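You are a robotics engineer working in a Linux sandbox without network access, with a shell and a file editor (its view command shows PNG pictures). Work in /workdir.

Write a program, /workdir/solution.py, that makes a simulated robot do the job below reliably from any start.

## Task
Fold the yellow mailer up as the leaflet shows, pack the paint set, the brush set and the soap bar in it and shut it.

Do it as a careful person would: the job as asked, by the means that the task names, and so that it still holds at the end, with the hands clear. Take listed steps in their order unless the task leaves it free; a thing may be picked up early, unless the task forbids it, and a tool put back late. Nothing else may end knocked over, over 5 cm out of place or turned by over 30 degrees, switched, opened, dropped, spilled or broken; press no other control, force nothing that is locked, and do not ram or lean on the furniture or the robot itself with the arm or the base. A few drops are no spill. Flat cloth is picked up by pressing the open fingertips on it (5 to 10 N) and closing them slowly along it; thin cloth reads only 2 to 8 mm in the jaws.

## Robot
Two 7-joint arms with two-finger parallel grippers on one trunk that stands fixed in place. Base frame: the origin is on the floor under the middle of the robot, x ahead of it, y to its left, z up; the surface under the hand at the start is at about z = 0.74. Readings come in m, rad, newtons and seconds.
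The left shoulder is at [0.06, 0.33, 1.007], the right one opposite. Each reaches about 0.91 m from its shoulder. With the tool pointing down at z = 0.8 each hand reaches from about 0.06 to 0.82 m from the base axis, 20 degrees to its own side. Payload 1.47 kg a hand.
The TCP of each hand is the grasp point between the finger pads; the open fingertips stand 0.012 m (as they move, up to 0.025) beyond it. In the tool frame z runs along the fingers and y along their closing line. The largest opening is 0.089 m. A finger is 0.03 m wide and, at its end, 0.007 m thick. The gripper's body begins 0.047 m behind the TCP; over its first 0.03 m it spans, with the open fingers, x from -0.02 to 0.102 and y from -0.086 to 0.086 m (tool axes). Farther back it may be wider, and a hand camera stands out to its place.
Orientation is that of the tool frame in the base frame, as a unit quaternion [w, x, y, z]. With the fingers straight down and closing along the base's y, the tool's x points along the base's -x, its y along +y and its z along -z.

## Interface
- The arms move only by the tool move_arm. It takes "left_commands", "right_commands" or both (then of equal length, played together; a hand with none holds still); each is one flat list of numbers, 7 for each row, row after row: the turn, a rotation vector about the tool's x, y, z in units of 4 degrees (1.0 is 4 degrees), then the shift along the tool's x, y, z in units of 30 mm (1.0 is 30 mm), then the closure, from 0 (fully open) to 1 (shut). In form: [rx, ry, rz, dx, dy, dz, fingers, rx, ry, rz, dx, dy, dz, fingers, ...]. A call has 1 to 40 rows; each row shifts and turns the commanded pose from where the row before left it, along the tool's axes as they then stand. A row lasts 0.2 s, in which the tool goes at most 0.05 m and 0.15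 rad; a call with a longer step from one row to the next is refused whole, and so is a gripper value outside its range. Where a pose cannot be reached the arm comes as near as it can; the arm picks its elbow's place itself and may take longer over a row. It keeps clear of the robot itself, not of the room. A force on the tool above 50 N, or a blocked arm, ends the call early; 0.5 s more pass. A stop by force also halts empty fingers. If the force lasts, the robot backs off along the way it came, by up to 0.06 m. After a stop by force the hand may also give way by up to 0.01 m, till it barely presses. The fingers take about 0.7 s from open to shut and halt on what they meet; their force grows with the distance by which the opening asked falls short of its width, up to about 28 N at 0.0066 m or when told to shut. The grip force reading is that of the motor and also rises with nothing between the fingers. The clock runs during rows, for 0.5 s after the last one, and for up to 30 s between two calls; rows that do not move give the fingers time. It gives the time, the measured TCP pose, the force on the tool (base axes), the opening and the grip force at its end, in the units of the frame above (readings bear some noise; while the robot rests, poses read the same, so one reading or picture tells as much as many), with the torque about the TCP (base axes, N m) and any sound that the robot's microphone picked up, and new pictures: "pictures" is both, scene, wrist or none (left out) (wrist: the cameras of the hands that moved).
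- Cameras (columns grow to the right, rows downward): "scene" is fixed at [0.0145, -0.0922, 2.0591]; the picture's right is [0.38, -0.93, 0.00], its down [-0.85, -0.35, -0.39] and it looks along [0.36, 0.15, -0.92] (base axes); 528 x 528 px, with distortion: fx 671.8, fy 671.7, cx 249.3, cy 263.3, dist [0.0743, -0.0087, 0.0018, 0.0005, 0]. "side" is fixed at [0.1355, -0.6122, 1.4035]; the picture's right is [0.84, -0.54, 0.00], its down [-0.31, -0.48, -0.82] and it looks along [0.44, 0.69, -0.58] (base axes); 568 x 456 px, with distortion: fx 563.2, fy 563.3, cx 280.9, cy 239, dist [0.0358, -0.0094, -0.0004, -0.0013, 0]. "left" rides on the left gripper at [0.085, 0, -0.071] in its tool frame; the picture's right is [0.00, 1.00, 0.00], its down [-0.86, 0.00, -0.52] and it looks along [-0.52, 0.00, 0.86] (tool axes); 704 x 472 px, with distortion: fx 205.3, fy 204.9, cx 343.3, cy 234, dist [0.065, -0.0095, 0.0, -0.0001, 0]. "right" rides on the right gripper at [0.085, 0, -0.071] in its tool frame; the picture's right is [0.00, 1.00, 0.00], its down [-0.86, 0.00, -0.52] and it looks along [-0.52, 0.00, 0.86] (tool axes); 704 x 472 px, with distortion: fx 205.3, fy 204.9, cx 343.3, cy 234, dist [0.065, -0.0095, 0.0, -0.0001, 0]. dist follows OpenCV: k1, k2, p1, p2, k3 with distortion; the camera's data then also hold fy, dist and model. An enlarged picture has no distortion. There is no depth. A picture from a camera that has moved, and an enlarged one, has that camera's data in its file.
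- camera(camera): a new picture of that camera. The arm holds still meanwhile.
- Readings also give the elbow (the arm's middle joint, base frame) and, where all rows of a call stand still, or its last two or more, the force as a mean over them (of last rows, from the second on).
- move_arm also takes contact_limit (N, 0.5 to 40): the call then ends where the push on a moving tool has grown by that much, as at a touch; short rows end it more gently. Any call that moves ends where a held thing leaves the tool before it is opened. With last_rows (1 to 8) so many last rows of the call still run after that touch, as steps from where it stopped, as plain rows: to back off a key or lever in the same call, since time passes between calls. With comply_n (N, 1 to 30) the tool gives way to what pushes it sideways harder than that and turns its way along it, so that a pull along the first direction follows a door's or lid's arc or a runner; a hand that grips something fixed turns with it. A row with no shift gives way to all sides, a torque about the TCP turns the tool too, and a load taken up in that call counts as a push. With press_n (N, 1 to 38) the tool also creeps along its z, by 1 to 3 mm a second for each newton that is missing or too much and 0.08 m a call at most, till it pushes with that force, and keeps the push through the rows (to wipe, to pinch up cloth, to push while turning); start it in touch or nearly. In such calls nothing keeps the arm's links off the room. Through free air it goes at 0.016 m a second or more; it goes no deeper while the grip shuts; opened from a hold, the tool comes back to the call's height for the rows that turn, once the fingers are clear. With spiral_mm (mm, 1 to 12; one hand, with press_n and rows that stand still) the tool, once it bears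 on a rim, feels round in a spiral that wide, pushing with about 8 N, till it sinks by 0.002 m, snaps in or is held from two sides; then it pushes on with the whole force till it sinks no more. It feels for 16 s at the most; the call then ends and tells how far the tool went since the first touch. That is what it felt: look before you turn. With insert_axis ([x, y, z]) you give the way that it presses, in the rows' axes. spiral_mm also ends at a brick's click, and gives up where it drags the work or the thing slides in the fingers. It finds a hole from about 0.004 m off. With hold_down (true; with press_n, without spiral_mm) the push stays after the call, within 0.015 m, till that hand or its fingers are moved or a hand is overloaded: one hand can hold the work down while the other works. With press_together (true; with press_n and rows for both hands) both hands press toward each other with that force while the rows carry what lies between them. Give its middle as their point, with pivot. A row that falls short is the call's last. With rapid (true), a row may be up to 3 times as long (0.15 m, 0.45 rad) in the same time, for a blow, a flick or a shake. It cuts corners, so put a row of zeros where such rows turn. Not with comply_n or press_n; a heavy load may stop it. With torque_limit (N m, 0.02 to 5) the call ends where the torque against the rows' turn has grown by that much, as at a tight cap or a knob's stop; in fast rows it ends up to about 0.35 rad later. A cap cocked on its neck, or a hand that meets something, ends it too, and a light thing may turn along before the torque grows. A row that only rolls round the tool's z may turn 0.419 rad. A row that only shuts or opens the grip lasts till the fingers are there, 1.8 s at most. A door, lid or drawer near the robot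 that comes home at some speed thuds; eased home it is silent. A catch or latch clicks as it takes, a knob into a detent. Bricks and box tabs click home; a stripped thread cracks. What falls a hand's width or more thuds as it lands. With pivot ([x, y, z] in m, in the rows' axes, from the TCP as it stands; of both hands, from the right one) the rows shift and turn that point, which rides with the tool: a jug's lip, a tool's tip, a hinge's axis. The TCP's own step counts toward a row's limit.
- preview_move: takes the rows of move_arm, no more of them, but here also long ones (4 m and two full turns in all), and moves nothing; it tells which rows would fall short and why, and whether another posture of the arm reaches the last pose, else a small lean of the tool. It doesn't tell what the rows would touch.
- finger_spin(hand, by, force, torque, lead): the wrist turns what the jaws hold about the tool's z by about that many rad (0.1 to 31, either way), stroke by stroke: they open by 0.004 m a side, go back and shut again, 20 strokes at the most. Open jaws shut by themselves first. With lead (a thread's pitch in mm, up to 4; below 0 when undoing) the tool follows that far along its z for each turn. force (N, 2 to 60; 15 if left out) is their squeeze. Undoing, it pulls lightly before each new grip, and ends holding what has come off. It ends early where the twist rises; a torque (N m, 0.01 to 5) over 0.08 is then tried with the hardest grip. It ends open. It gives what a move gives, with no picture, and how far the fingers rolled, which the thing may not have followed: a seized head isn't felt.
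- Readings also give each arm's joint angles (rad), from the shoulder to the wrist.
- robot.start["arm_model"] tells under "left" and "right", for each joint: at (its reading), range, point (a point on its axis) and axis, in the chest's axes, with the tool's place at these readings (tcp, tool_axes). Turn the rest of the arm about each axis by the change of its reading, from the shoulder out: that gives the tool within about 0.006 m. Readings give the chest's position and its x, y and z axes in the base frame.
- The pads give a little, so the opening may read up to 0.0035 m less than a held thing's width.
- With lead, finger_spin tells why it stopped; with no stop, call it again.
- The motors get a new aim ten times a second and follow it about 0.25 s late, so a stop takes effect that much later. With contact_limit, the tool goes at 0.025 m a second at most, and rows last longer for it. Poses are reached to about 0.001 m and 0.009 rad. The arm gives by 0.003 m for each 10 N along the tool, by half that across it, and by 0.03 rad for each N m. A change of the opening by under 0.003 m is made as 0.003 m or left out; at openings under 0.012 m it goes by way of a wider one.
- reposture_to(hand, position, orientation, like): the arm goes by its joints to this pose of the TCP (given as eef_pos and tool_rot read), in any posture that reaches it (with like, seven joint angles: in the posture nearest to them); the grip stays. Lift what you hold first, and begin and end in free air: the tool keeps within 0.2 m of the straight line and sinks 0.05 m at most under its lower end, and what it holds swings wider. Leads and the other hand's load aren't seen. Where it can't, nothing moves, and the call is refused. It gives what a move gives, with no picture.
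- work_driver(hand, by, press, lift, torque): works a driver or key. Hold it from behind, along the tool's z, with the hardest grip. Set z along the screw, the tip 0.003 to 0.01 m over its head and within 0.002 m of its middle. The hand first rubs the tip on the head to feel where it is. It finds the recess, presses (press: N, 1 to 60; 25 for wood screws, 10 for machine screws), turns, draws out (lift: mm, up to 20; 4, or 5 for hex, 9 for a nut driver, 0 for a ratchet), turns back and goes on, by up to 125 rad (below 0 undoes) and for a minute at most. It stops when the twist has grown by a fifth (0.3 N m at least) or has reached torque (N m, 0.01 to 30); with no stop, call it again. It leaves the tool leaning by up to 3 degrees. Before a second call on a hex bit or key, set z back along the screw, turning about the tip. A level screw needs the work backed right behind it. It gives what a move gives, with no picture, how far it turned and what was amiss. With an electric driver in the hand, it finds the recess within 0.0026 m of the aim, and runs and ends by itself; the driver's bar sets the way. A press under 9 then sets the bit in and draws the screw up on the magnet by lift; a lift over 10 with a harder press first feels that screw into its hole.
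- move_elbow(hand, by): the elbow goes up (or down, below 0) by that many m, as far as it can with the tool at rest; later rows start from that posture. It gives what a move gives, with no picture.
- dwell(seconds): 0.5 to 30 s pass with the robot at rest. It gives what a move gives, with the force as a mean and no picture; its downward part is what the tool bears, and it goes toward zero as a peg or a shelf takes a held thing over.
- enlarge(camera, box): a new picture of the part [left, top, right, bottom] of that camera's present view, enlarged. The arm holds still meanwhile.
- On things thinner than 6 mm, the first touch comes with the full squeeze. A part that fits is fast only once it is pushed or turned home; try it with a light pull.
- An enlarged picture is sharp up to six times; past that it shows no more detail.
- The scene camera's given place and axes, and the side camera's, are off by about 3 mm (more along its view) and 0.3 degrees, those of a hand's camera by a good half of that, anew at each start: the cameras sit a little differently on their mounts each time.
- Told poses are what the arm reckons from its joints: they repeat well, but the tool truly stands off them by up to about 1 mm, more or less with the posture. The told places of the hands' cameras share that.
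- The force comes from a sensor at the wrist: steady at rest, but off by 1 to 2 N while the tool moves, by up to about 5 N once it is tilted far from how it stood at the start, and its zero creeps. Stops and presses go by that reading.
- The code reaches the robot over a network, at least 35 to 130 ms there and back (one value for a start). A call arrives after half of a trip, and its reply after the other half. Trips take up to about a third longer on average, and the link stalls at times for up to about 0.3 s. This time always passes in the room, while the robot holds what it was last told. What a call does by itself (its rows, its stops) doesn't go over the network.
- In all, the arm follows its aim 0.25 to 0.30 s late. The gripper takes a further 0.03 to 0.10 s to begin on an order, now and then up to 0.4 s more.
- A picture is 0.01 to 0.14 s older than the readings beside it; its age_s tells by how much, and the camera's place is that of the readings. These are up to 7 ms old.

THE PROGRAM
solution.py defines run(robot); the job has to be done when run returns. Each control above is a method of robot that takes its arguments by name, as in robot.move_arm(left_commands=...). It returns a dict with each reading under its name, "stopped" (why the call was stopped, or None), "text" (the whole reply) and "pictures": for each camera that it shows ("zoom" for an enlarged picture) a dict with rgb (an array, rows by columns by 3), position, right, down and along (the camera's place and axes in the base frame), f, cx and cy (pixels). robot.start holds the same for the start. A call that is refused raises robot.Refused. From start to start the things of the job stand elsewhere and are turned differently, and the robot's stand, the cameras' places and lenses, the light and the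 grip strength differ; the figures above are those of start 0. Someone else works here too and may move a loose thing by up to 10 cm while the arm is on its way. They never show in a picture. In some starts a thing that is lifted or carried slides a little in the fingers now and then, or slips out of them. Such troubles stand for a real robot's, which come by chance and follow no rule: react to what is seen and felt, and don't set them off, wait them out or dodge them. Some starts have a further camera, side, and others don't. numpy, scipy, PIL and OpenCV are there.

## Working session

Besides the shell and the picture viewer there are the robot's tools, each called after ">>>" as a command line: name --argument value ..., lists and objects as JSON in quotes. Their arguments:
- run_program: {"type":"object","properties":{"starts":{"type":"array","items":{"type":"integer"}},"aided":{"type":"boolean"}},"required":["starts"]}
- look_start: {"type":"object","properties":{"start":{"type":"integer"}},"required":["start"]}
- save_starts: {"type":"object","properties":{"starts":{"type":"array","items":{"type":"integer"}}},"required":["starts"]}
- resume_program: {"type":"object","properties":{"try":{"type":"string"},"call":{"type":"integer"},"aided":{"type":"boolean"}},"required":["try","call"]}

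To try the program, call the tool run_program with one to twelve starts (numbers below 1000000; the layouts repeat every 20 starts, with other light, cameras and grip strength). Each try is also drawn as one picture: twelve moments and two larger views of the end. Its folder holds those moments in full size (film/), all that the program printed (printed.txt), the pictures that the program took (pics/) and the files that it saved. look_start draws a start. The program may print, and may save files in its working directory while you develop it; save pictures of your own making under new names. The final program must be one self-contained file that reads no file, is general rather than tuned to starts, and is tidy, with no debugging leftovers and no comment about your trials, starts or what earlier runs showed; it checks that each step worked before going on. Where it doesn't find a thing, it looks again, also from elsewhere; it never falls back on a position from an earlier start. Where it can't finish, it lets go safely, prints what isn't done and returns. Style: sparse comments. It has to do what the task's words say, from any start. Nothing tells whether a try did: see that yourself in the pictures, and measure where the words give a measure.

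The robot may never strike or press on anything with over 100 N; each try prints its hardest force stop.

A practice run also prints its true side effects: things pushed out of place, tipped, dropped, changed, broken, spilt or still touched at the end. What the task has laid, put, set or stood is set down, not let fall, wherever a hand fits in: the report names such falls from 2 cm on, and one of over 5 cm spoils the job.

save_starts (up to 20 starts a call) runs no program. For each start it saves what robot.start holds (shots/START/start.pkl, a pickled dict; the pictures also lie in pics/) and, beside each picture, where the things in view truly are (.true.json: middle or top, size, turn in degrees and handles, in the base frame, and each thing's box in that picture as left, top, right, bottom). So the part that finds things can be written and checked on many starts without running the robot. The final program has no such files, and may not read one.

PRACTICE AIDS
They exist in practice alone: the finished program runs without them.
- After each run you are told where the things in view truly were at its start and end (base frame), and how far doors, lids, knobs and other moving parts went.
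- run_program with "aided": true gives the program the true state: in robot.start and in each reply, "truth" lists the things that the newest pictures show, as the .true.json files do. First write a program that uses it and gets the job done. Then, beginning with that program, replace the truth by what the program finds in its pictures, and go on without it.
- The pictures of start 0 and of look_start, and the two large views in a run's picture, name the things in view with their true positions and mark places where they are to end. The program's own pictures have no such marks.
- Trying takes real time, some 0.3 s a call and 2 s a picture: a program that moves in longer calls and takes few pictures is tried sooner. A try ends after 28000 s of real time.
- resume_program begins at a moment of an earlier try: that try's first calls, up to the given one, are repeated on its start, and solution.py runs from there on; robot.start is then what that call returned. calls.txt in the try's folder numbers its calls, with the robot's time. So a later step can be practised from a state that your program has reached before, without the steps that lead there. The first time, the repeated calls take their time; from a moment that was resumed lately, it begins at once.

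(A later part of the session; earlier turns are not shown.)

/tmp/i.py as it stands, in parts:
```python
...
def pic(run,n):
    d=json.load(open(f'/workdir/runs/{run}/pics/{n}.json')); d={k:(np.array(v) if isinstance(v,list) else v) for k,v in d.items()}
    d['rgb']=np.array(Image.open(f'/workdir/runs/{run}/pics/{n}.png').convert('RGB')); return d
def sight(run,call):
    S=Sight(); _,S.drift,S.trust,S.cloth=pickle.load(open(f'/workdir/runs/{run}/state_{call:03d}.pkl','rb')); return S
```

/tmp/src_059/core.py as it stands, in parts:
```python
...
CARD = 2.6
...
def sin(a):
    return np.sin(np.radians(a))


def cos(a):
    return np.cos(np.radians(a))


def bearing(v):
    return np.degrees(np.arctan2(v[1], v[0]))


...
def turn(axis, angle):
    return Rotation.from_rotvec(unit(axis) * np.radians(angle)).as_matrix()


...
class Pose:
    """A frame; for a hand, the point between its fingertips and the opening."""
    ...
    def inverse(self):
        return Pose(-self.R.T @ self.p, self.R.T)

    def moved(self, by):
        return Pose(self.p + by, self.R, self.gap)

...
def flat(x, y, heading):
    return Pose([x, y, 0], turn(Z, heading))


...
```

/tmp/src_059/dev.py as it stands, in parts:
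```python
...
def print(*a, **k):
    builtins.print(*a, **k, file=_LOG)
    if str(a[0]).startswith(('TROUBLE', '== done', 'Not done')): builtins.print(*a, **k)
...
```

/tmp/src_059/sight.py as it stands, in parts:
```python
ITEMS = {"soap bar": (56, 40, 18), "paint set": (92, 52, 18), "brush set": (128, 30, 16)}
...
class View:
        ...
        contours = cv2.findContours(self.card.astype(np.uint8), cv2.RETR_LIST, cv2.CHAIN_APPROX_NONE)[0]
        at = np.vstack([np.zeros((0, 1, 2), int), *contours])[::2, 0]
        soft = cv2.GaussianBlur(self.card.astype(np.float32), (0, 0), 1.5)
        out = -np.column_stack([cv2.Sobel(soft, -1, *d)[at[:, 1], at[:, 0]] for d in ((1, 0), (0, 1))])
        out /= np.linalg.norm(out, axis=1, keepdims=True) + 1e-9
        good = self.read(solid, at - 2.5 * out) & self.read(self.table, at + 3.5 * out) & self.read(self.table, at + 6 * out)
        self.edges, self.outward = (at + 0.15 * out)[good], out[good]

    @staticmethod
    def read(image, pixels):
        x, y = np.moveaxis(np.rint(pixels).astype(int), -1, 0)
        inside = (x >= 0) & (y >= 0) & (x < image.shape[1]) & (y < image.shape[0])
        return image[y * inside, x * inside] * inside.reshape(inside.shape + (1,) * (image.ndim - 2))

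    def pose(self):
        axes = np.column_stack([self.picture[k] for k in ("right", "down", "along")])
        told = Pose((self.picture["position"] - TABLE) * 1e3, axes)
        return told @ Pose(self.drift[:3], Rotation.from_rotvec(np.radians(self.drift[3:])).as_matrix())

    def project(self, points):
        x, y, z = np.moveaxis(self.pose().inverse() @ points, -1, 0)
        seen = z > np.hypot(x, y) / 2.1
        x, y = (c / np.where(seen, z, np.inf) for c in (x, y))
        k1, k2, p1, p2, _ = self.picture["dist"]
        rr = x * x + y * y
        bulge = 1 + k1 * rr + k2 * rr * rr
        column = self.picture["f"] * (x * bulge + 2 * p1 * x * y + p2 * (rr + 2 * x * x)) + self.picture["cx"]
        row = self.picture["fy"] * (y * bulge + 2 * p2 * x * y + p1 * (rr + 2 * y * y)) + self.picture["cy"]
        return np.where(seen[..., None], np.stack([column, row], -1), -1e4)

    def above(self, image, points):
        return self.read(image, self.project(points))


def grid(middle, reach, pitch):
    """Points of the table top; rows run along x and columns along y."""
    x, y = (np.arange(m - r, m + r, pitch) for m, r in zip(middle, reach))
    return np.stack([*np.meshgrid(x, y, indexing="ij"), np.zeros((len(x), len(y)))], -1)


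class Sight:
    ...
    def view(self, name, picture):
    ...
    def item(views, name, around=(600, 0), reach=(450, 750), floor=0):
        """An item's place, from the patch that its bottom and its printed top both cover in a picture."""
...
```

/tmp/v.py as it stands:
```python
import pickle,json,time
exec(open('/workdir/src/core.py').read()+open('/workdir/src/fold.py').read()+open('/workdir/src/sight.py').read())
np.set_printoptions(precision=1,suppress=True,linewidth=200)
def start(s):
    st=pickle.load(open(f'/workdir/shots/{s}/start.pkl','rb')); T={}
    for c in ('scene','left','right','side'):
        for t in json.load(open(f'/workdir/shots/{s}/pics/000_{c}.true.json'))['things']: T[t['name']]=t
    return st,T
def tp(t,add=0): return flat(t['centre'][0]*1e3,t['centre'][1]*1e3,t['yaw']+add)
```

```bash
cd /workdir && dev/log 066 | cut -c1-260
```

```text
#### runs/066_start25
  look #239 0.90 [521.6  -2.3   1. ] err [-0.4 -0.3 -0. ]  back:79 front:80 lbe:82 lfe:80/84 rfe:82 ri:60/68
   floor #246 r [-127.9 -365.5  264.6] g88.8 F[-0.2  0.5  1.4] l [-5.4 36.9  5.2] g31.3 F[-4.8  4.4 16.6] [522.  -3.   1.] back:78.9 front:80.4 lbe:82.4 lfe:80.4 rbe:84.1 rfe:82.2 ri:60.1 
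   above #251 r [  -6.5 -113.2   93.4] g88.8 F[-0.1  0.4  1.8] l [-5.  36.6  5.1] g31.3 F[-4.6  4.1 16.3] [522.  -3.   1.] back:78.9 front:80.4 lbe:82.4 lfe:80.4 rbe:84.1 rfe:82.2 ri:60.1 ro:51.4 rt:53.7 TAB v68.8 z73.6
   first #254 r [  -6.2 -113.6   68.8] g88.8 F[-0.2  0.4  1.6] l [-5.  36.6  5.1] g31.3 F[-4.8  4.2 16.5] [522.  -3.   1.] back:78.9 front:80.4 lbe:82.4 lfe:80.4 rbe:84.1 rfe:82.2 ri:60.1 ro:51.4 rt:53.7 TAB v68.8 z73.6
   r59 #257 r [ -5.6 -77.7  69.8] g74.3 F[ 0.3 -0.6  1.8] l [-4.9 36.5  5.1] g31.3 F[-4.7  4.1 16.4] [522.  -3.   1.] back:78.5 front:79.0 lbe:82.4 lfe:80.4 rbe:86.3 rfe:86.4 ri:57.8 ro:77.5 rt:50.8 TAB v38.9 z61.5
   r68 #260 r [ -5.7 -75.3  64.7] g74.3 F[-0.4 -0.7  1.8] l [-4.9 36.5  5.1] g31.3 F[-4.6  4.2 16. ] [522.  -3.   1.] back:78.4 front:78.9 lbe:82.4 lfe:80.4 rbe:86.2 rfe:86.3 ri:57.8 ro:77.3 rt:50.8 TAB v39.1 z61.7
   r76 #263 r [ -5.7 -73.   60.7] g70.4 F[-0.8 -0.8  1.5] l [-4.9 36.5  5.1] g31.3 F[-4.4  3.8 15.9] [522.  -3.   1.] back:78.2 front:78.9 lbe:82.4 lfe:80.4 rbe:86.8 rfe:86.9 ri:57.8 ro:79.6 rt:50.8 TAB v36.7 z59.5
   r85 #266 r [ -6.1 -71.8  56.7] g68.1 F[-1.  -0.6  0.8] l [-4.9 36.5  5.1] g31.3 F[-4.4  3.9 16.3] [522.  -3.   1.] back:78.1 front:78.8 lbe:82.4 lfe:80.4 rbe:87.1 rfe:87.2 ri:57.8 ro:81.0 rt:50.8 TAB v35.3 z58.1
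   held #274 r [ -5.3 -71.6  56.8] g67.6 F[-0.3  0.3  1.1] l [ 0.5 94.4 32.6] g28.1 F[ 0.1 -0.2  0.2] [524.  14.   0.] back:77.3 front:78.8 lbe:82.4 lfe:80.4 rbe:83.7 rfe:82.2 ri:57.4 ro:58.4 rt:50.4 TAB v61.8 z76.8
   r95 #277 r [ -5.9 -70.8  52.1] g65.1 F[-0.2  0.8  3. ] l [ 0.6 94.7 32.8] g28.1 F[ 0.1 -0.2  0.3] [520.  17.   1.] back:76.9 front:78.8 lbe:82.4 lfe:80.4 rbe:84.0 rfe:82.1 ri:59.6 ro:57.9 rt:50.9 TAB v61.7 z74.1
   r105 #280 r [ -5.4 -68.2  51.5] g63.3 F[-1.7  2.6  8.9] l [ 0.3 94.7 32.9] g28.1 F[ 0.1 -0.2  0.3] [520.  16.   2.] back:76.9 front:78.8 lbe:82.4 lfe:80.4 rbe:89.2 rfe:82.1 ri:78.4 ro:62.3 rt:32.9 TAB v58.2 z71.2
   r115 #283 r [ -4.8 -67.2  50.6] g61.6 F[-1.4  4.7 13.1] l [ 0.1 95.1 33.2] g28.1 F[ 0.1 -0.1  0.2] [521.  14.   2.] back:77.5 front:78.3 lbe:82.4 lfe:80.4 rbe:97.1 rfe:83.5 ri:92.7 ro:67.7 rt:18.4 TAB v53.6 z67.9
 #284 t521 r [519.9 -71.1  49.7] e[ 2.8  4.8 11.7] a1.1 F[-1.   4.  19.2] g60.5 
   r125 #286 r [ -2.8 -68.7  49.7] g60.5 F[-1.   4.  19.2] l [ 0.1 94.7 33.2] g28.1 F[ 0.  -0.3  0.3] [523.   8.   1.] front:78.0 lbe:76.8 lfe:76.0 rbe:105.4 rfe:84.9 ri:103.9 ro:73.0 rt:6.5 TAB v49.0 z64.6
== done
```

```bash
cd /workdir; dev/log 059:29 | sed -n '/== 8/,$p' | cut -c1-220 | head -30; ls runs/059_start29/pics | grep png | tail -75 | tr '\n' ' '; cat /tmp/i.py
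```

```text
== 8 ('pack', ('paint set',)) #338 t702 35:36
   via 0 [500.8 279.6   0. ] from [523.  409.8  42. ] to [500.8 279.6  45. ] #345
  look #350 0.96 [523.    0.2   0.6] err [1.  0.2 0.6]  li:87/90 lt:93/90 ri:86/90
   slid None true [-1.1  0.4  1.1] #351
 #353 t734 l [524.9  18.8  62.8] e[ 2.1  0.6 39.7] a0.5 F[ 0.1 -0.2  0.7] g45.6 stopped in row 2 (left hand): the held thing left the tool; the commanded pose is now the measured one
pack: stopped in row 2 (left hand): the held thing left the tool; the commanded pose is now the measured one
  MISHAP #353 l [524.9  18.8  62.8] g45.6 F[ 0.1 -0.2  0.7] [ 0.3  0.5  0.3  1.8 -0.2  0.8 -2.4] r [ 399.1 -369.3  265. ] g88.8 F[-0.1  0.6 -0.4] [-0.  -0.3 -0.4  2.3  0.4  1.4  1. ]
   truly li:87 lt:93 ri:86 rt:93 soap bar [517. -42.  12.] paint set [526.  12.  12.] brush set [ 580. -431.    8.]
 #360 reposture left [ 0.1 -0.3 -0.5  2.3  0.4  1.4  1.1]
  look #364 0.97 [523.7  -0.1   0.7] err [ 1.7 -0.1  0.7]  li:87/90 lt:93/90 ri:86/90 rt:93/90
   missed #393 l [ 8.2 10.8 49.1] g49.6 F[0.4 0.  0.4]
pack: the paint set isn't seen
  MISHAP #418 l [400.4 368.6 266.5] g88.5 F[0.  0.  0.8] [ 0.1 -0.3 -0.6  2.3  0.4  1.4  1.1] r [ 399.8 -368.5  264.8] g88.8 F[-0.4  0.2 -0.4] [-0.  -0.3 -0.4  2.3  0.4  1.4  1. ]
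   truly li:87 lt:93 ri:86 rt:93 soap bar [519. -36.  12.] paint set [528.  11.  12.] brush set [ 580. -431.    8.]
  look #426 0.93 [525.   -0.2   0.8] err [ 2.   0.8 -0.2]  li:87/90 lt:93 ri:86/90 ro:90/93 rt:93/90
pack: the paint set isn't seen
  MISHAP #450 l [400.4 369.  266.3] g88.5 F[-0.1 -0.1  0.7] [ 0.2 -0.3 -0.6  2.3  0.4  1.4  1.1] r [ 399.7 -368.1  264.7] g88.8 F[-0.2  0.3 -0.3] [ 0.  -0.3 -0.4  2.3  0.4  1.4  1.1]
   truly li:87 lt:93 ri:86 rt:93 soap bar [519. -36.  12.] paint set [528.  11.  12.] brush set [ 580. -431.    8.]
  look #458 0.97 [525.   -0.5   0.8] err [ 2.   0.5 -0.2]  li:87/90 lt:93 ri:86/90 rt:93/90
pack: the paint set isn't seen
  MISHAP #482 l [400.7 368.8 266.3] g88.5 F[ 0.1 -0.8  0.7] [ 0.2 -0.3 -0.6  2.3  0.4  1.4  1.1] r [ 400.  -368.6  265. ] g88.8 F[-0.1  0.9 -0.2] [-0.  -0.3 -0.4  2.3  0.4  1.4  1. ]
   truly li:87 lt:93 ri:86 rt:93 soap bar [519. -36.  12.] paint set [528.  11.  12.] brush set [ 580. -431.    8.]
  look #490 0.96 [525.3  -0.2   0.8] err [ 2.3  0.8 -0.2]  li:87/90 lt:93 ri:86/90 ro:90/93 rt:93/90
pack: the paint set isn't seen
  MISHAP #514 l [401.  369.3 265.6] g88.5 F[ 0.1 -0.3  0.7] [ 0.2 -0.3 -0.6  2.3  0.4  1.4  1.1] r [ 399.5 -368.2  265.2] g88.8 F[-0.3  0.3 -0.1] [ 0.  -0.3 -0.4  2.3  0.4  1.4  1.1]
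   truly li:87 lt:93 ri:86 rt:93 soap bar [519. -36.  12.] paint set [528.  11.  12.] brush set [ 580. -431.    8.]
  look #522 0.97 [525.3  -0.3   0.8] err [ 2.3  0.7 -0.2]  li:87/90 lt:93 ri:86/90 rt:93/90
pack: the paint set isn't seen
  MISHAP #546 l [401.  369.8 265.6] g88.5 F[ 0.4 -0.1  0.9] [ 0.2 -0.4 -0.6  2.3  0.4  1.4  1.1] r [ 400.9 -367.7  264.5] g88.8 F[-0.1  0.4 -0.3] [ 0.  -0.3 -0.4  2.3  0.4  1.4  1.1]
   truly li:87 lt:93 ri:86 rt:93 soap bar [519. -36.  12.] paint set [528.  11.  12.] brush set [ 580. -431.    8.]
484_scene.png 485_left.png 486_right.png 489_scene.png 490_left.png 491_right.png 494_left.png 497_scene.png 498_left.png 499_right.png 501_scene.png 502_left.png 505_scene.png 506_right.png 509_scene.png 510_left.png 513_scene.png 514_right.png 516_scene.png 517_left.png 518_right.png 521_scene.png 522_left.png 523_right.png 526_left.png 529_scene.png 530_left.png 531_right.png 533_scene.png 534_left.png 537_scene.png 538_right.png 541_scene.png 542_left.png 545_scene.png 546_right.png 548_scene.png 549_left.png 550_right.png 553_scene.png 554_left.png 555_right.png 558_left.png 561_scene.png 562_left.png 563_right.png 565_scene.png 566_left.png 569_scene.png 570_right.png 573_scene.png 574_left.png 577_scene.png 578_right.png 580_scene.png 581_left.png 582_right.png 585_scene.png 586_left.png 587_right.png 590_left.png 593_scene.png 594_left.png 595_right.png 597_scene.png 598_left.png 601_scene.png 602_right.png 605_scene.png 606_left.png 609_scene.png 610_right.png 612_scene.png 613_left.png 614_right.png exec(open('/tmp/v.py').read())
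from PIL import Image
def pic(run,n):
    d=json.load(open(f'/workdir/runs/{run}/pics/{n}.json')); d={k:(np.array(v) if isinstance(v,list) else v) for k,v in d.items()}
    d['rgb']=np.array(Image.open(f'/workdir/runs/{run}/pics/{n}.png').convert('RGB')); return d
def sight(run,call):
    S=Sight(); _,S.drift,S.trust,S.cloth=pickle.load(open(f'/workdir/runs/{run}/state_{call:03d}.pkl','rb')); return S
```

```bash
cd /workdir && ls runs/059_start29/pics | grep png | awk -F_ '$1>=395 && $1<=486' | tr '\n' ' '; cat /tmp/v.py | head -30; cat dev/show.py | head -30
```

```text
395_scene.png 396_left.png 397_right.png 399_left.png 401_scene.png 402_left.png 403_right.png 405_scene.png 406_left.png 409_scene.png 410_right.png 413_scene.png 414_left.png 417_scene.png 418_right.png 422_left.png 430_left.png 433_scene.png 434_left.png 435_right.png 437_scene.png 438_left.png 441_scene.png 442_right.png 445_scene.png 446_left.png 449_scene.png 450_right.png 452_scene.png 453_left.png 454_right.png 457_scene.png 458_left.png 459_right.png 462_left.png 465_scene.png 466_left.png 467_right.png 469_scene.png 470_left.png 473_scene.png 474_right.png 477_scene.png 478_left.png 481_scene.png 482_right.png 484_scene.png 485_left.png 486_right.png import pickle,json,time
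exec(open('/workdir/src/core.py').read()+open('/workdir/src/fold.py').read()+open('/workdir/src/sight.py').read())
np.set_printoptions(precision=1,suppress=True,linewidth=200)
def start(s):
    st=pickle.load(open(f'/workdir/shots/{s}/start.pkl','rb')); T={}
    for c in ('scene','left','right','side'):
        for t in json.load(open(f'/workdir/shots/{s}/pics/000_{c}.true.json'))['things']: T[t['name']]=t
    return st,T
def tp(t,add=0): return flat(t['centre'][0]*1e3,t['centre'][1]*1e3,t['yaw']+add)
import sys,glob
from PIL import Image
# show.py RUNNO [pattern] [cols] [size] : montage of a run's pictures -> /tmp/a.png
a=sys.argv[1].split(':'); d=sorted(glob.glob(f'/workdir/runs/{int(a[0]):03d}_'+('start'+a[1] if a[1:] else '*')))
fs=[]
for x in d:
  for p in (sys.argv[2] if len(sys.argv)>2 else '*zoom').split(','): fs+=sorted(glob.glob(f'{x}/pics/{p}.png'))
c=int(sys.argv[3]) if len(sys.argv)>3 else 3; S=int(sys.argv[4]) if len(sys.argv)>4 else 440
if len(sys.argv)>5: fs=eval('fs['+sys.argv[5]+']')
ims=[Image.open(f).convert('RGB') for f in fs]
ims=[i.resize((S,int(S*i.height/i.width)),Image.LANCZOS) for i in ims]; H=max(i.height for i in ims)
W=Image.new('RGB',(S*min(c,len(ims)),H*((len(ims)+c-1)//c)))
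for k,i in enumerate(ims): W.paste(i,(k%c*S,k//c*H))
W.save('/tmp/a.png'); print([f.split('/')[-1][:-4] for f in fs])
```

```bash
cd /workdir && python3 dev/show.py 59:29 '395_scene,396_left,399_left,422_left,430_left,462_left' 3 600
```

```text
['395_scene', '396_left', '399_left', '422_left', '430_left', '462_left']
```

View /tmp/a.png

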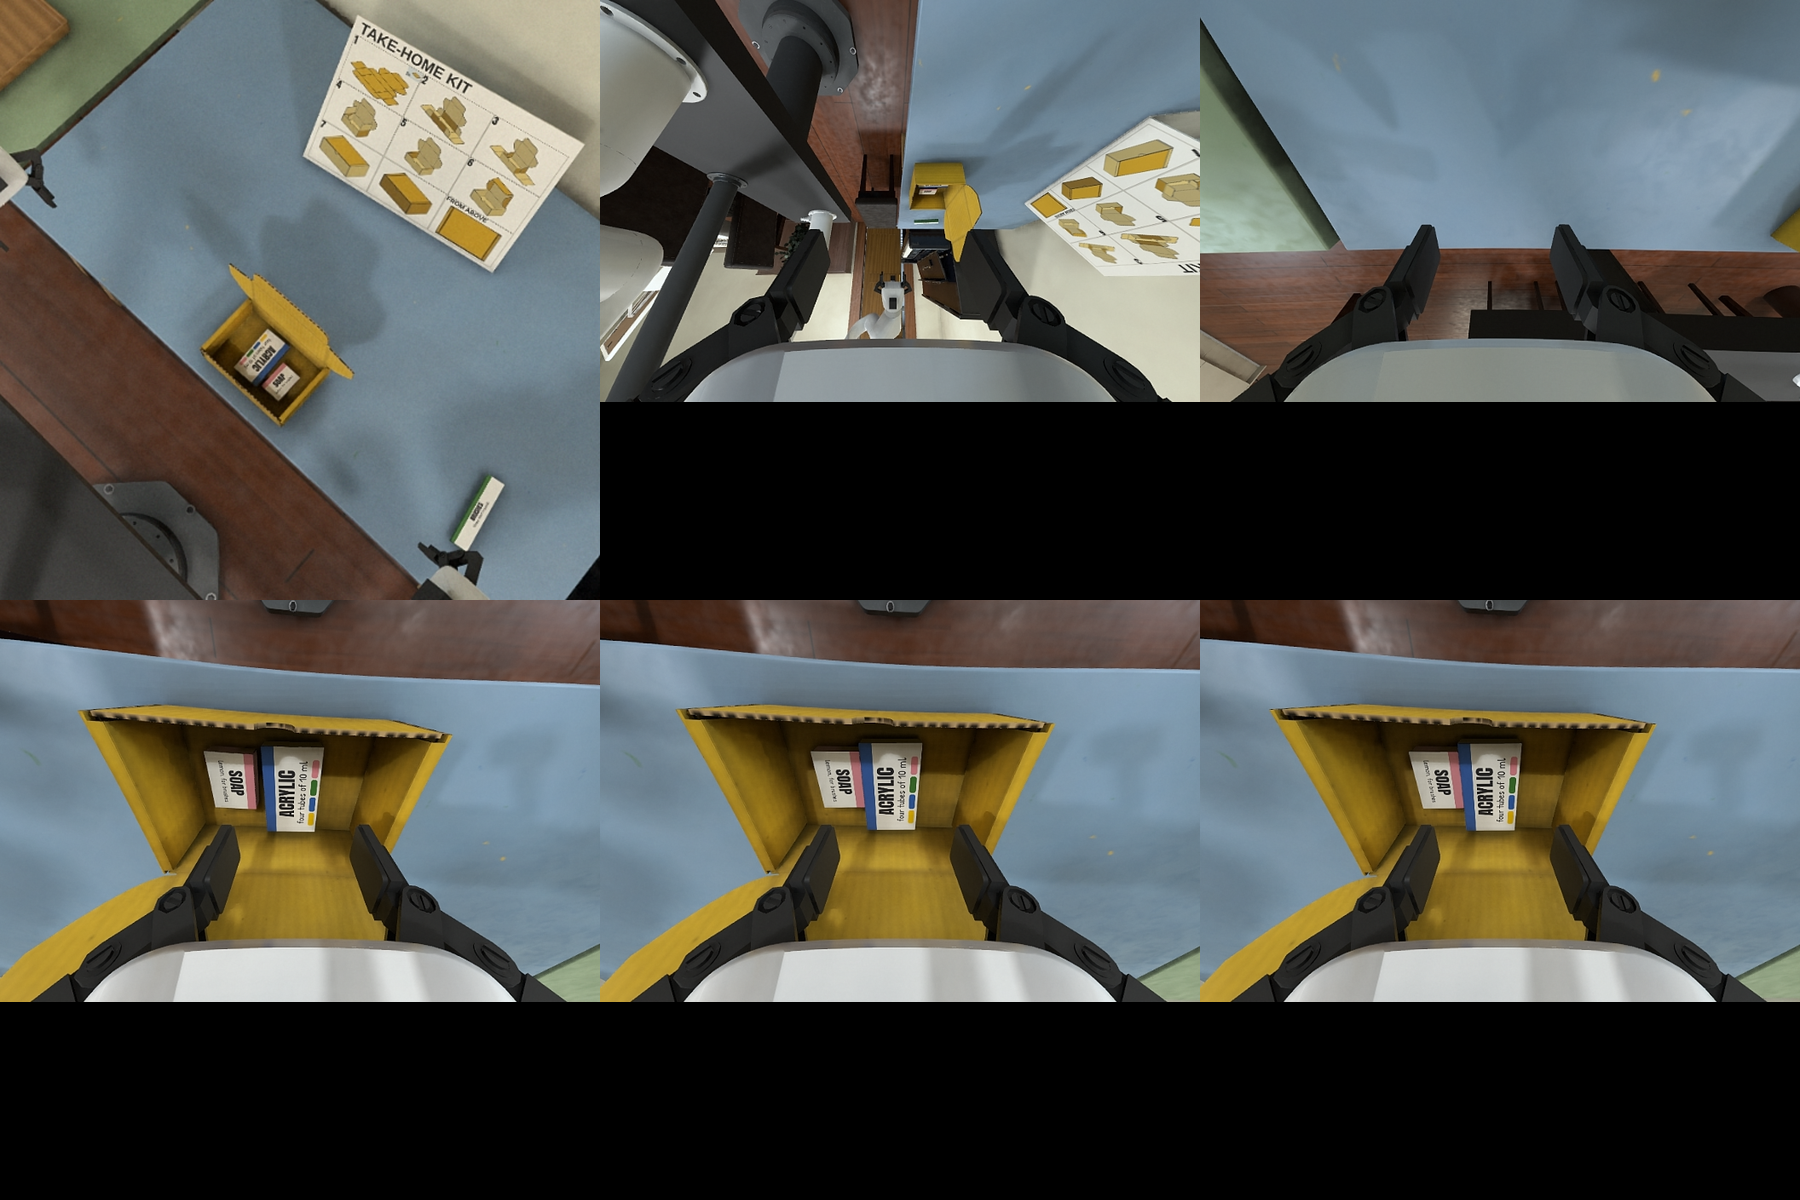

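```bash
cd /workdir && for d in runs/057_* runs/059_* runs/052_* runs/051_*; do [ -f $d/log.txt ] && awk -v n=${d##*/} '/^== [0-9]/{st=$2" "$3$4$5} /held thing left/ && /^(pack|clear|raise|fold|roll|survey|shut)/{p=1} /MISHAP/{print n, st, $2, $3,$4,$5,$6,$7,$8, prev} {prev=substr($0,1,70)}' $d/log.txt; done | grep -v -e start29.*seen -e 059_start2[05].*roll_side | cut -c1-200; grep -h "slid" runs/05[79]*/log.txt | awk '{print}' | grep -v "true \[ *-\?[0-2]\.[0-9]* " | cut -c1-120
```

```text
057_start1 5 ('roll_side',('right',))#197 #207 l [457.9 40.9 49. ] g2.8 roll side: stopped in row 8 (left hand): the force on the tool passed 
057_start14 7 ('pack',('soapbar',)) #278 l [503.9 217.8 44.3] g37.3 F[-0.4 pack: stopped in row 37 (left hand): the held thing left the tool; the
057_start14 7 ('pack',('soapbar',)) #298 l [504.2 237.6 44.6] g35.9 F[-0.2 pack: stopped in row 26 (left hand): the held thing left the tool; the
057_start16 7 ('pack',('soapbar',)) #248 l [502. 246.3 45.1] g37.6 F[-0.6 pack: stopped in row 21 (left hand): the held thing left the tool; the
057_start16 7 ('pack',('soapbar',)) #265 l [501.9 291.4 42. ] g36.5 pack: stopped in row 2 (left hand): the held thing left the tool; the 
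057_start4 1 ('raise_front',())#5 #12 l [449.1 344.5 42.2] g47.5 F[ raise front: stopped in row 5 (left hand): the held thing left the too
057_start4 8 ('pack',('paintset',)) #302 l [495.4 320. 43.8] g47.5 F[-0.2 pack: stopped in row 11 (left hand): the held thing left the tool; the
057_start5 1 ('raise_front',())#6 #13 l [539.5 379.1 42. ] g36.3 raise front: stopped in row 7 (left hand): the held thing left the too
057_start5 1 ('raise_front',())#6 #93 l [400.2 370.5 264.6] g88.4 F[0.1 raise front: the soap bar couldn't be picked up
057_start5 1 ('raise_front',())#6 #171 l [400.5 372.2 264.4] g88.9 F[0.1 raise front: the soap bar couldn't be picked up
057_start5 1 ('raise_front',())#6 #249 l [400.1 372. 264.5] g88.9 F[-0.3 raise front: the soap bar couldn't be picked up
057_start5 1 ('raise_front',())#6 #327 l [400.1 371.4 264.5] g88.9 F[0. raise front: the soap bar couldn't be picked up
059_start28 1 ('raise_front',())#5 #25 l [560. 504.5 42.1] g48.4 F[-0.1 raise front: stopped in row 6 (left hand): the held thing left the too
059_start29 8 ('pack',('paintset',)) #353 l [524.9 18.8 62.8] g45.6 F[ pack: stopped in row 2 (left hand): the held thing left the tool; the 
059_start37 8 ('pack',('paintset',)) #322 l [499. 280.9 45.3] g48.3 F[-1. pack: stopped in row 14 (left hand): the held thing left the tool; the
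059_start37 8 ('pack',('paintset',)) #341 l [500.1 252.4 45.1] g48.3 F[-0.8 pack: stopped in row 17 (left hand): the held thing left the tool; the
059_start38 7 ('pack',('soapbar',)) #243 l [501.3 222.2 44.8] g37.2 F[0.2 pack: stopped in row 35 (left hand): the held thing left the tool; the
059_start38 7 ('pack',('soapbar',)) #262 l [501.9 231.7 44.6] g36.9 F[0.2 pack: stopped in row 28 (left hand): the held thing left the tool; the
059_start38 8 ('pack',('paintset',)) #306 l [499.8 267.2 43.1] g47.7 F[0.4 pack: stopped in row 7 (left hand): the held thing left the tool; the 
059_start38 9 ('pack',('brushset',)) #358 l [399.6 370.4 264.9] g88.3 F[ pack: stopped in row 10 (right hand): the held thing left the tool; th
052_start12 2 ('raise_back',())#93 #95 l [577.9 168.5 87.2] g49.6 F[ raise back: stopped in row 17 (left hand): the arm was blocked (hand o
052_start13 2 ('raise_back',())#122 #124 l [532.5 172. 82.5] g50.3 F[-0.3 raise back: stopped in row 17 (left hand): the arm was blocked; the co
052_start18 5 ('roll_side',('right',))#131 #175 l [522.8 93.7 45.8] g26.8 F[ roll side: the right wall's tabs don't catch
052_start18 5 ('roll_side',('right',))#131 #191 l [516.1 47.5 81.4] g29.6 F[-0.2 roll side: the mailer isn't seen as it should be
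052_start18 5 ('roll_side',('right',))#131 #206 l [515.9 46.8 82.2] g29.6 F[-0.1 roll side: the mailer isn't seen as it should be
052_start18 5 ('roll_side',('right',))#131 #244 l [524.3 92.6 41.7] g28.1 F[-0.2 roll side: the right wall's tabs don't catch
052_start18 5 ('roll_side',('right',))#131 #257 l [400.6 369.5 265.2] g88.8 F[ roll side: the mailer isn't seen as it should be
052_start19 8 ('pack',('paintset',)) #348 l [400. 369.3 262.2] g87.3 F[-0.4 pack: the paint set isn't seen
052_start19 8 ('pack',('paintset',)) #378 l [400.2 368.6 261.9] g87.6 F[-0.4 pack: the paint set isn't seen
052_start19 8 ('pack',('paintset',)) #436 l [400.6 371. 263. ] g86.4 pack: the paint set couldn't be picked up
052_start19 8 ('pack',('paintset',)) #494 l [399.9 370.1 265.2] g88.5 F[-0.2 pack: the paint set couldn't be picked up
052_start8 1 ('raise_front',())#5 #12 l [521.7 389.7 41.6] g36.4 F[-0.5 raise front: stopped in row 9 (left hand): the held thing left the too
052_start8 6 ('roll_side',('left',))#236 #245 l [400.5 369.8 265.3] g88.8 F[-0.1 roll side: stopped in row 7 (right hand): the held thing left the tool
052_start8 8 ('pack',('paintset',)) #345 l [400.7 368.8 265.6] g88.8 F[ pack: the paint set isn't seen
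052_start8 8 ('pack',('paintset',)) #375 l [401.1 368.9 265.8] g88.8 F[-0.1 pack: the paint set isn't seen
052_start8 8 ('pack',('paintset',)) #405 l [401.6 367.8 265.6] g86.8 F[-0.1 pack: the paint set isn't seen
052_start8 8 ('pack',('paintset',)) #455 l [401.9 368.2 266.2] g88.8 F[-0.1 pack: the paint set isn't seen
052_start8 8 ('pack',('paintset',)) #485 l [399.7 369.8 264.9] g88.3 F[-0.1 pack: the paint set isn't seen
052_start9 5 ('roll_side',('right',))#244 #288 l [524.9 92.5 46.5] g29.2 F[-0.1 roll side: the right wall's tabs don't catch
052_start9 5 ('roll_side',('right',))#244 #301 l [400.7 370. 265.5] g88.7 F[-0.5 roll side: the mailer isn't seen as it should be
052_start9 5 ('roll_side',('right',))#244 #309 l [400.7 370.1 265.5] g88.7 F[-0.1 roll side: the mailer isn't seen as it should be
052_start9 5 ('roll_side',('right',))#244 #317 l [400.7 370.1 265.5] g88.7 F[-0.3 roll side: the mailer isn't seen as it should be
052_start9 5 ('roll_side',('right',))#244 #325 l [400.7 370.1 265.5] g88.7 F[-0.4 roll side: the mailer isn't seen as it should be
   slid [ -0.3  -0.6 -35.5] true [ 3.1 -0.8 11.5] #301
   slid [  2.2  -2.  -36.2] true [3.3 0.4 8.8] #292
   slid [ -0.1   0.  -37.8] true [ 4.1 -0.  10.1] #290
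   slid [ -2.3  -1.5 -37.5] true [ 3.3  0.2 13.5] #280
   slid [  1.5  -0.9 -36.4] true [ 4.2  0.2 12.6] #340
   slid [  2.1  -1.6 -38.1] true [3.5 0.1 7.8] #335
   slid [ -1.7   1.7 -35. ] true [ 4.   0.5 11.9] #339
```

```bash
cd /workdir && python3 - <<'E'
import re
p='src/sight.py'; s=open(p).read()
a=s.index('    @staticmethod\n    def piled'); b=s.index('    @staticmethod\n    def front_edge')
s=s[:a]+'''    @staticmethod
    def piled(views, name, around, others):
        """The place of an item that lies on or against others, from the stripe and the label on its top."""
        length, width, height = ITEMS[name]
        places = grid(around[:2], (105, 105), 3).reshape(-1, 3) + Z * around[2]
        for other, below in others.items():
            places[(2 * np.abs(below.inverse() @ places) < ITEMS[other])[:, :2].all(1), 2] = below.p[2] + ITEMS[other][2]
        rows = [[(u * length, v * width, height) for u in np.linspace(-0.46, 0.46, 8)] for v in (0.41, 0.2, -0.3)]
        scores = []
        for heading in range(0, 360, 5):
            stripe, *label = (places[:, None] + flat(0, 0, heading) @ row for row in rows)
            scores.append(sum((v.above(v.marks[name], stripe).mean(1) * v.above(v.label, np.hstack(label)).mean(1)) ** 2 for v in views))
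        if np.max(scores) < 0.25:
            return None
        turns, spots = np.nonzero(scores > 0.85 * np.max(scores))
        return Pose(np.median(places[spots], 0), turn(Z, bearing((cos(5 * turns).sum(), sin(5 * turns).sum()))))

'''+s[b:]
open(p,'w').write(s)
E
cat > /tmp/t9.py <<'E'
exec(open('/tmp/i.py').read())
import glob
run='059_start29'; S=sight(run,338)
box=flat(522,0,0)
for names,truth in ((['395_scene'],(526,12)),(['395_scene','396_left','397_right'],(526,12)),(['422_left'],(526,12)),(['395_scene','422_left'],(526,12)),(['430_left'],(528,11)),(['433_scene','462_left'],(528,11)),(['433_scene'],(528,11))):
    vs=[S.view(n.split('_')[1],pic(run,n)) for n in names]
    t=time.time()
    for name in ITEMS:
        r=S.piled(vs,name,box.p+Z*CARD,{'soap bar':box@flat(-8,-45,180).moved(Z*CARD)} if name!='soap bar' else {})
        i=S.item(vs,name,(522,0),(200,200))
        print(names,name,r and (r.p,round(r.heading)),'item',i and (i.p,round(i.heading)),truth,'%.1f'%(time.time()-t))
E
python3 /tmp/t9.py; ls runs/058_start5 | head -30; ls runs/058_start5/pics | grep png | head -30 | tr '\n' ' '; dev/log 058 | head
```

```text
['395_scene'] soap bar (array([523.5, -42. ,   2.6]), -3) item (array([521.5, -39.5,   0. ]), 180) (526, 12) 0.8
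['395_scene'] paint set None item None (526, 12) 1.7
['395_scene'] brush set None item None (526, 12) 2.5
['395_scene', '396_left', '397_right'] soap bar (array([523.5, -42. ,   2.6]), -3) item (array([521.5, -54.5,   0. ]), 180) (526, 12) 1.7
['395_scene', '396_left', '397_right'] paint set None item None (526, 12) 3.5
['395_scene', '396_left', '397_right'] brush set None item None (526, 12) 5.2
['422_left'] soap bar (array([520.5, -39. ,   2.6]), 0) item (array([519.2, -41. ,   0. ]), 180) (526, 12) 0.7
['422_left'] paint set (array([532.5,  13.5,   2.6]), -175) item (array([531.8,  14.4,   0. ]), 4) (526, 12) 1.4
['422_left'] brush set None item None (526, 12) 2.1
['395_scene', '422_left'] soap bar (array([519. , -42. ,   2.6]), 0) item (array([519.2, -41. ,   0. ]), 180) (526, 12) 1.2
['395_scene', '422_left'] paint set (array([532.5,  13.5,   2.6]), -175) item (array([531.8,  14.4,   0. ]), 4) (526, 12) 2.5
['395_scene', '422_left'] brush set None item None (526, 12) 3.8
['430_left'] soap bar (array([520.5, -33. ,   2.6]), 2) item None (528, 11) 0.7
['430_left'] paint set (array([528. ,  12. ,   2.6]), 180) item None (528, 11) 1.4
['430_left'] brush set None item None (528, 11) 2.1
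['433_scene', '462_left'] soap bar (array([519. , -33. ,   2.6]), 0) item (array([522.5, -34.9,   0. ]), 3) (528, 11) 1.3
['433_scene', '462_left'] paint set (array([528. ,  12. ,   2.6]), -177) item None (528, 11) 2.7
['433_scene', '462_left'] brush set None item None (528, 11) 4.0
['433_scene'] soap bar (array([522. , -33. ,   2.6]), 2) item (array([522.5, -34.9,   0. ]), 3) (528, 11) 0.7
['433_scene'] paint set None item None (528, 11) 1.4
['433_scene'] brush set None item None (528, 11) 2.1
calls.txt
film
film.png
log.txt
look_026.pkl
look_068.pkl
pics
printed.txt
solution.py
state_019.pkl
021_right.png 022_scene.png 023_left.png 024_right.png 030_scene.png 031_left.png 032_right.png 035_left.png 037_left.png 054_left.png 071_right.png 085_scene.png 086_left.png 087_right.png 088_scene.png 089_left.png 090_right.png #### runs/058_start5
  MISHAP #16 l [538.9 379.9  42. ] g36.3 F[-0.1 -0.2  0.1] [ 0.2  0.3 -0.3  2.2  0.1  0.7 -0.2] r [ 400.2 -370.1  265.2] g88.9 F[-0.7  0.   0.2] [ 0.2 -0.4 -0.6  2.3  0.4  1.4  1.1]
   truly  soap bar [602. 294.  27.] paint set [626. 279.   9.] brush set [ 714. -300.    8.]
  look #26 0.92 [527.3 -75.    2.5] err [2.3 1.  0.5]  
   via 0 [520. 410.   0.] from [604.4 294.6  57. ] to [520. 410.  39.] #34
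   down soap bar #37 l [ 15.1 483.9   8.3] g40.0 F[0.3 0.1 0.1]
   via 2183 [625. 485.   0.] from [624.4 279.7  39. ] to [520. 505.  39.] #46
   down paint set #50 l [ 18.2 579.5   6.9] g51.9 F[-0.2  0.2  0.7]
   via 0 [ 520. -410.    0.] from [ 714.4 -299.6   37. ] to [ 520. -410.   37.] #59
   down brush set #62 r [ -22.1 -332.6    4.7] g29.9 F[-0.7 -0.1  0.2]
```

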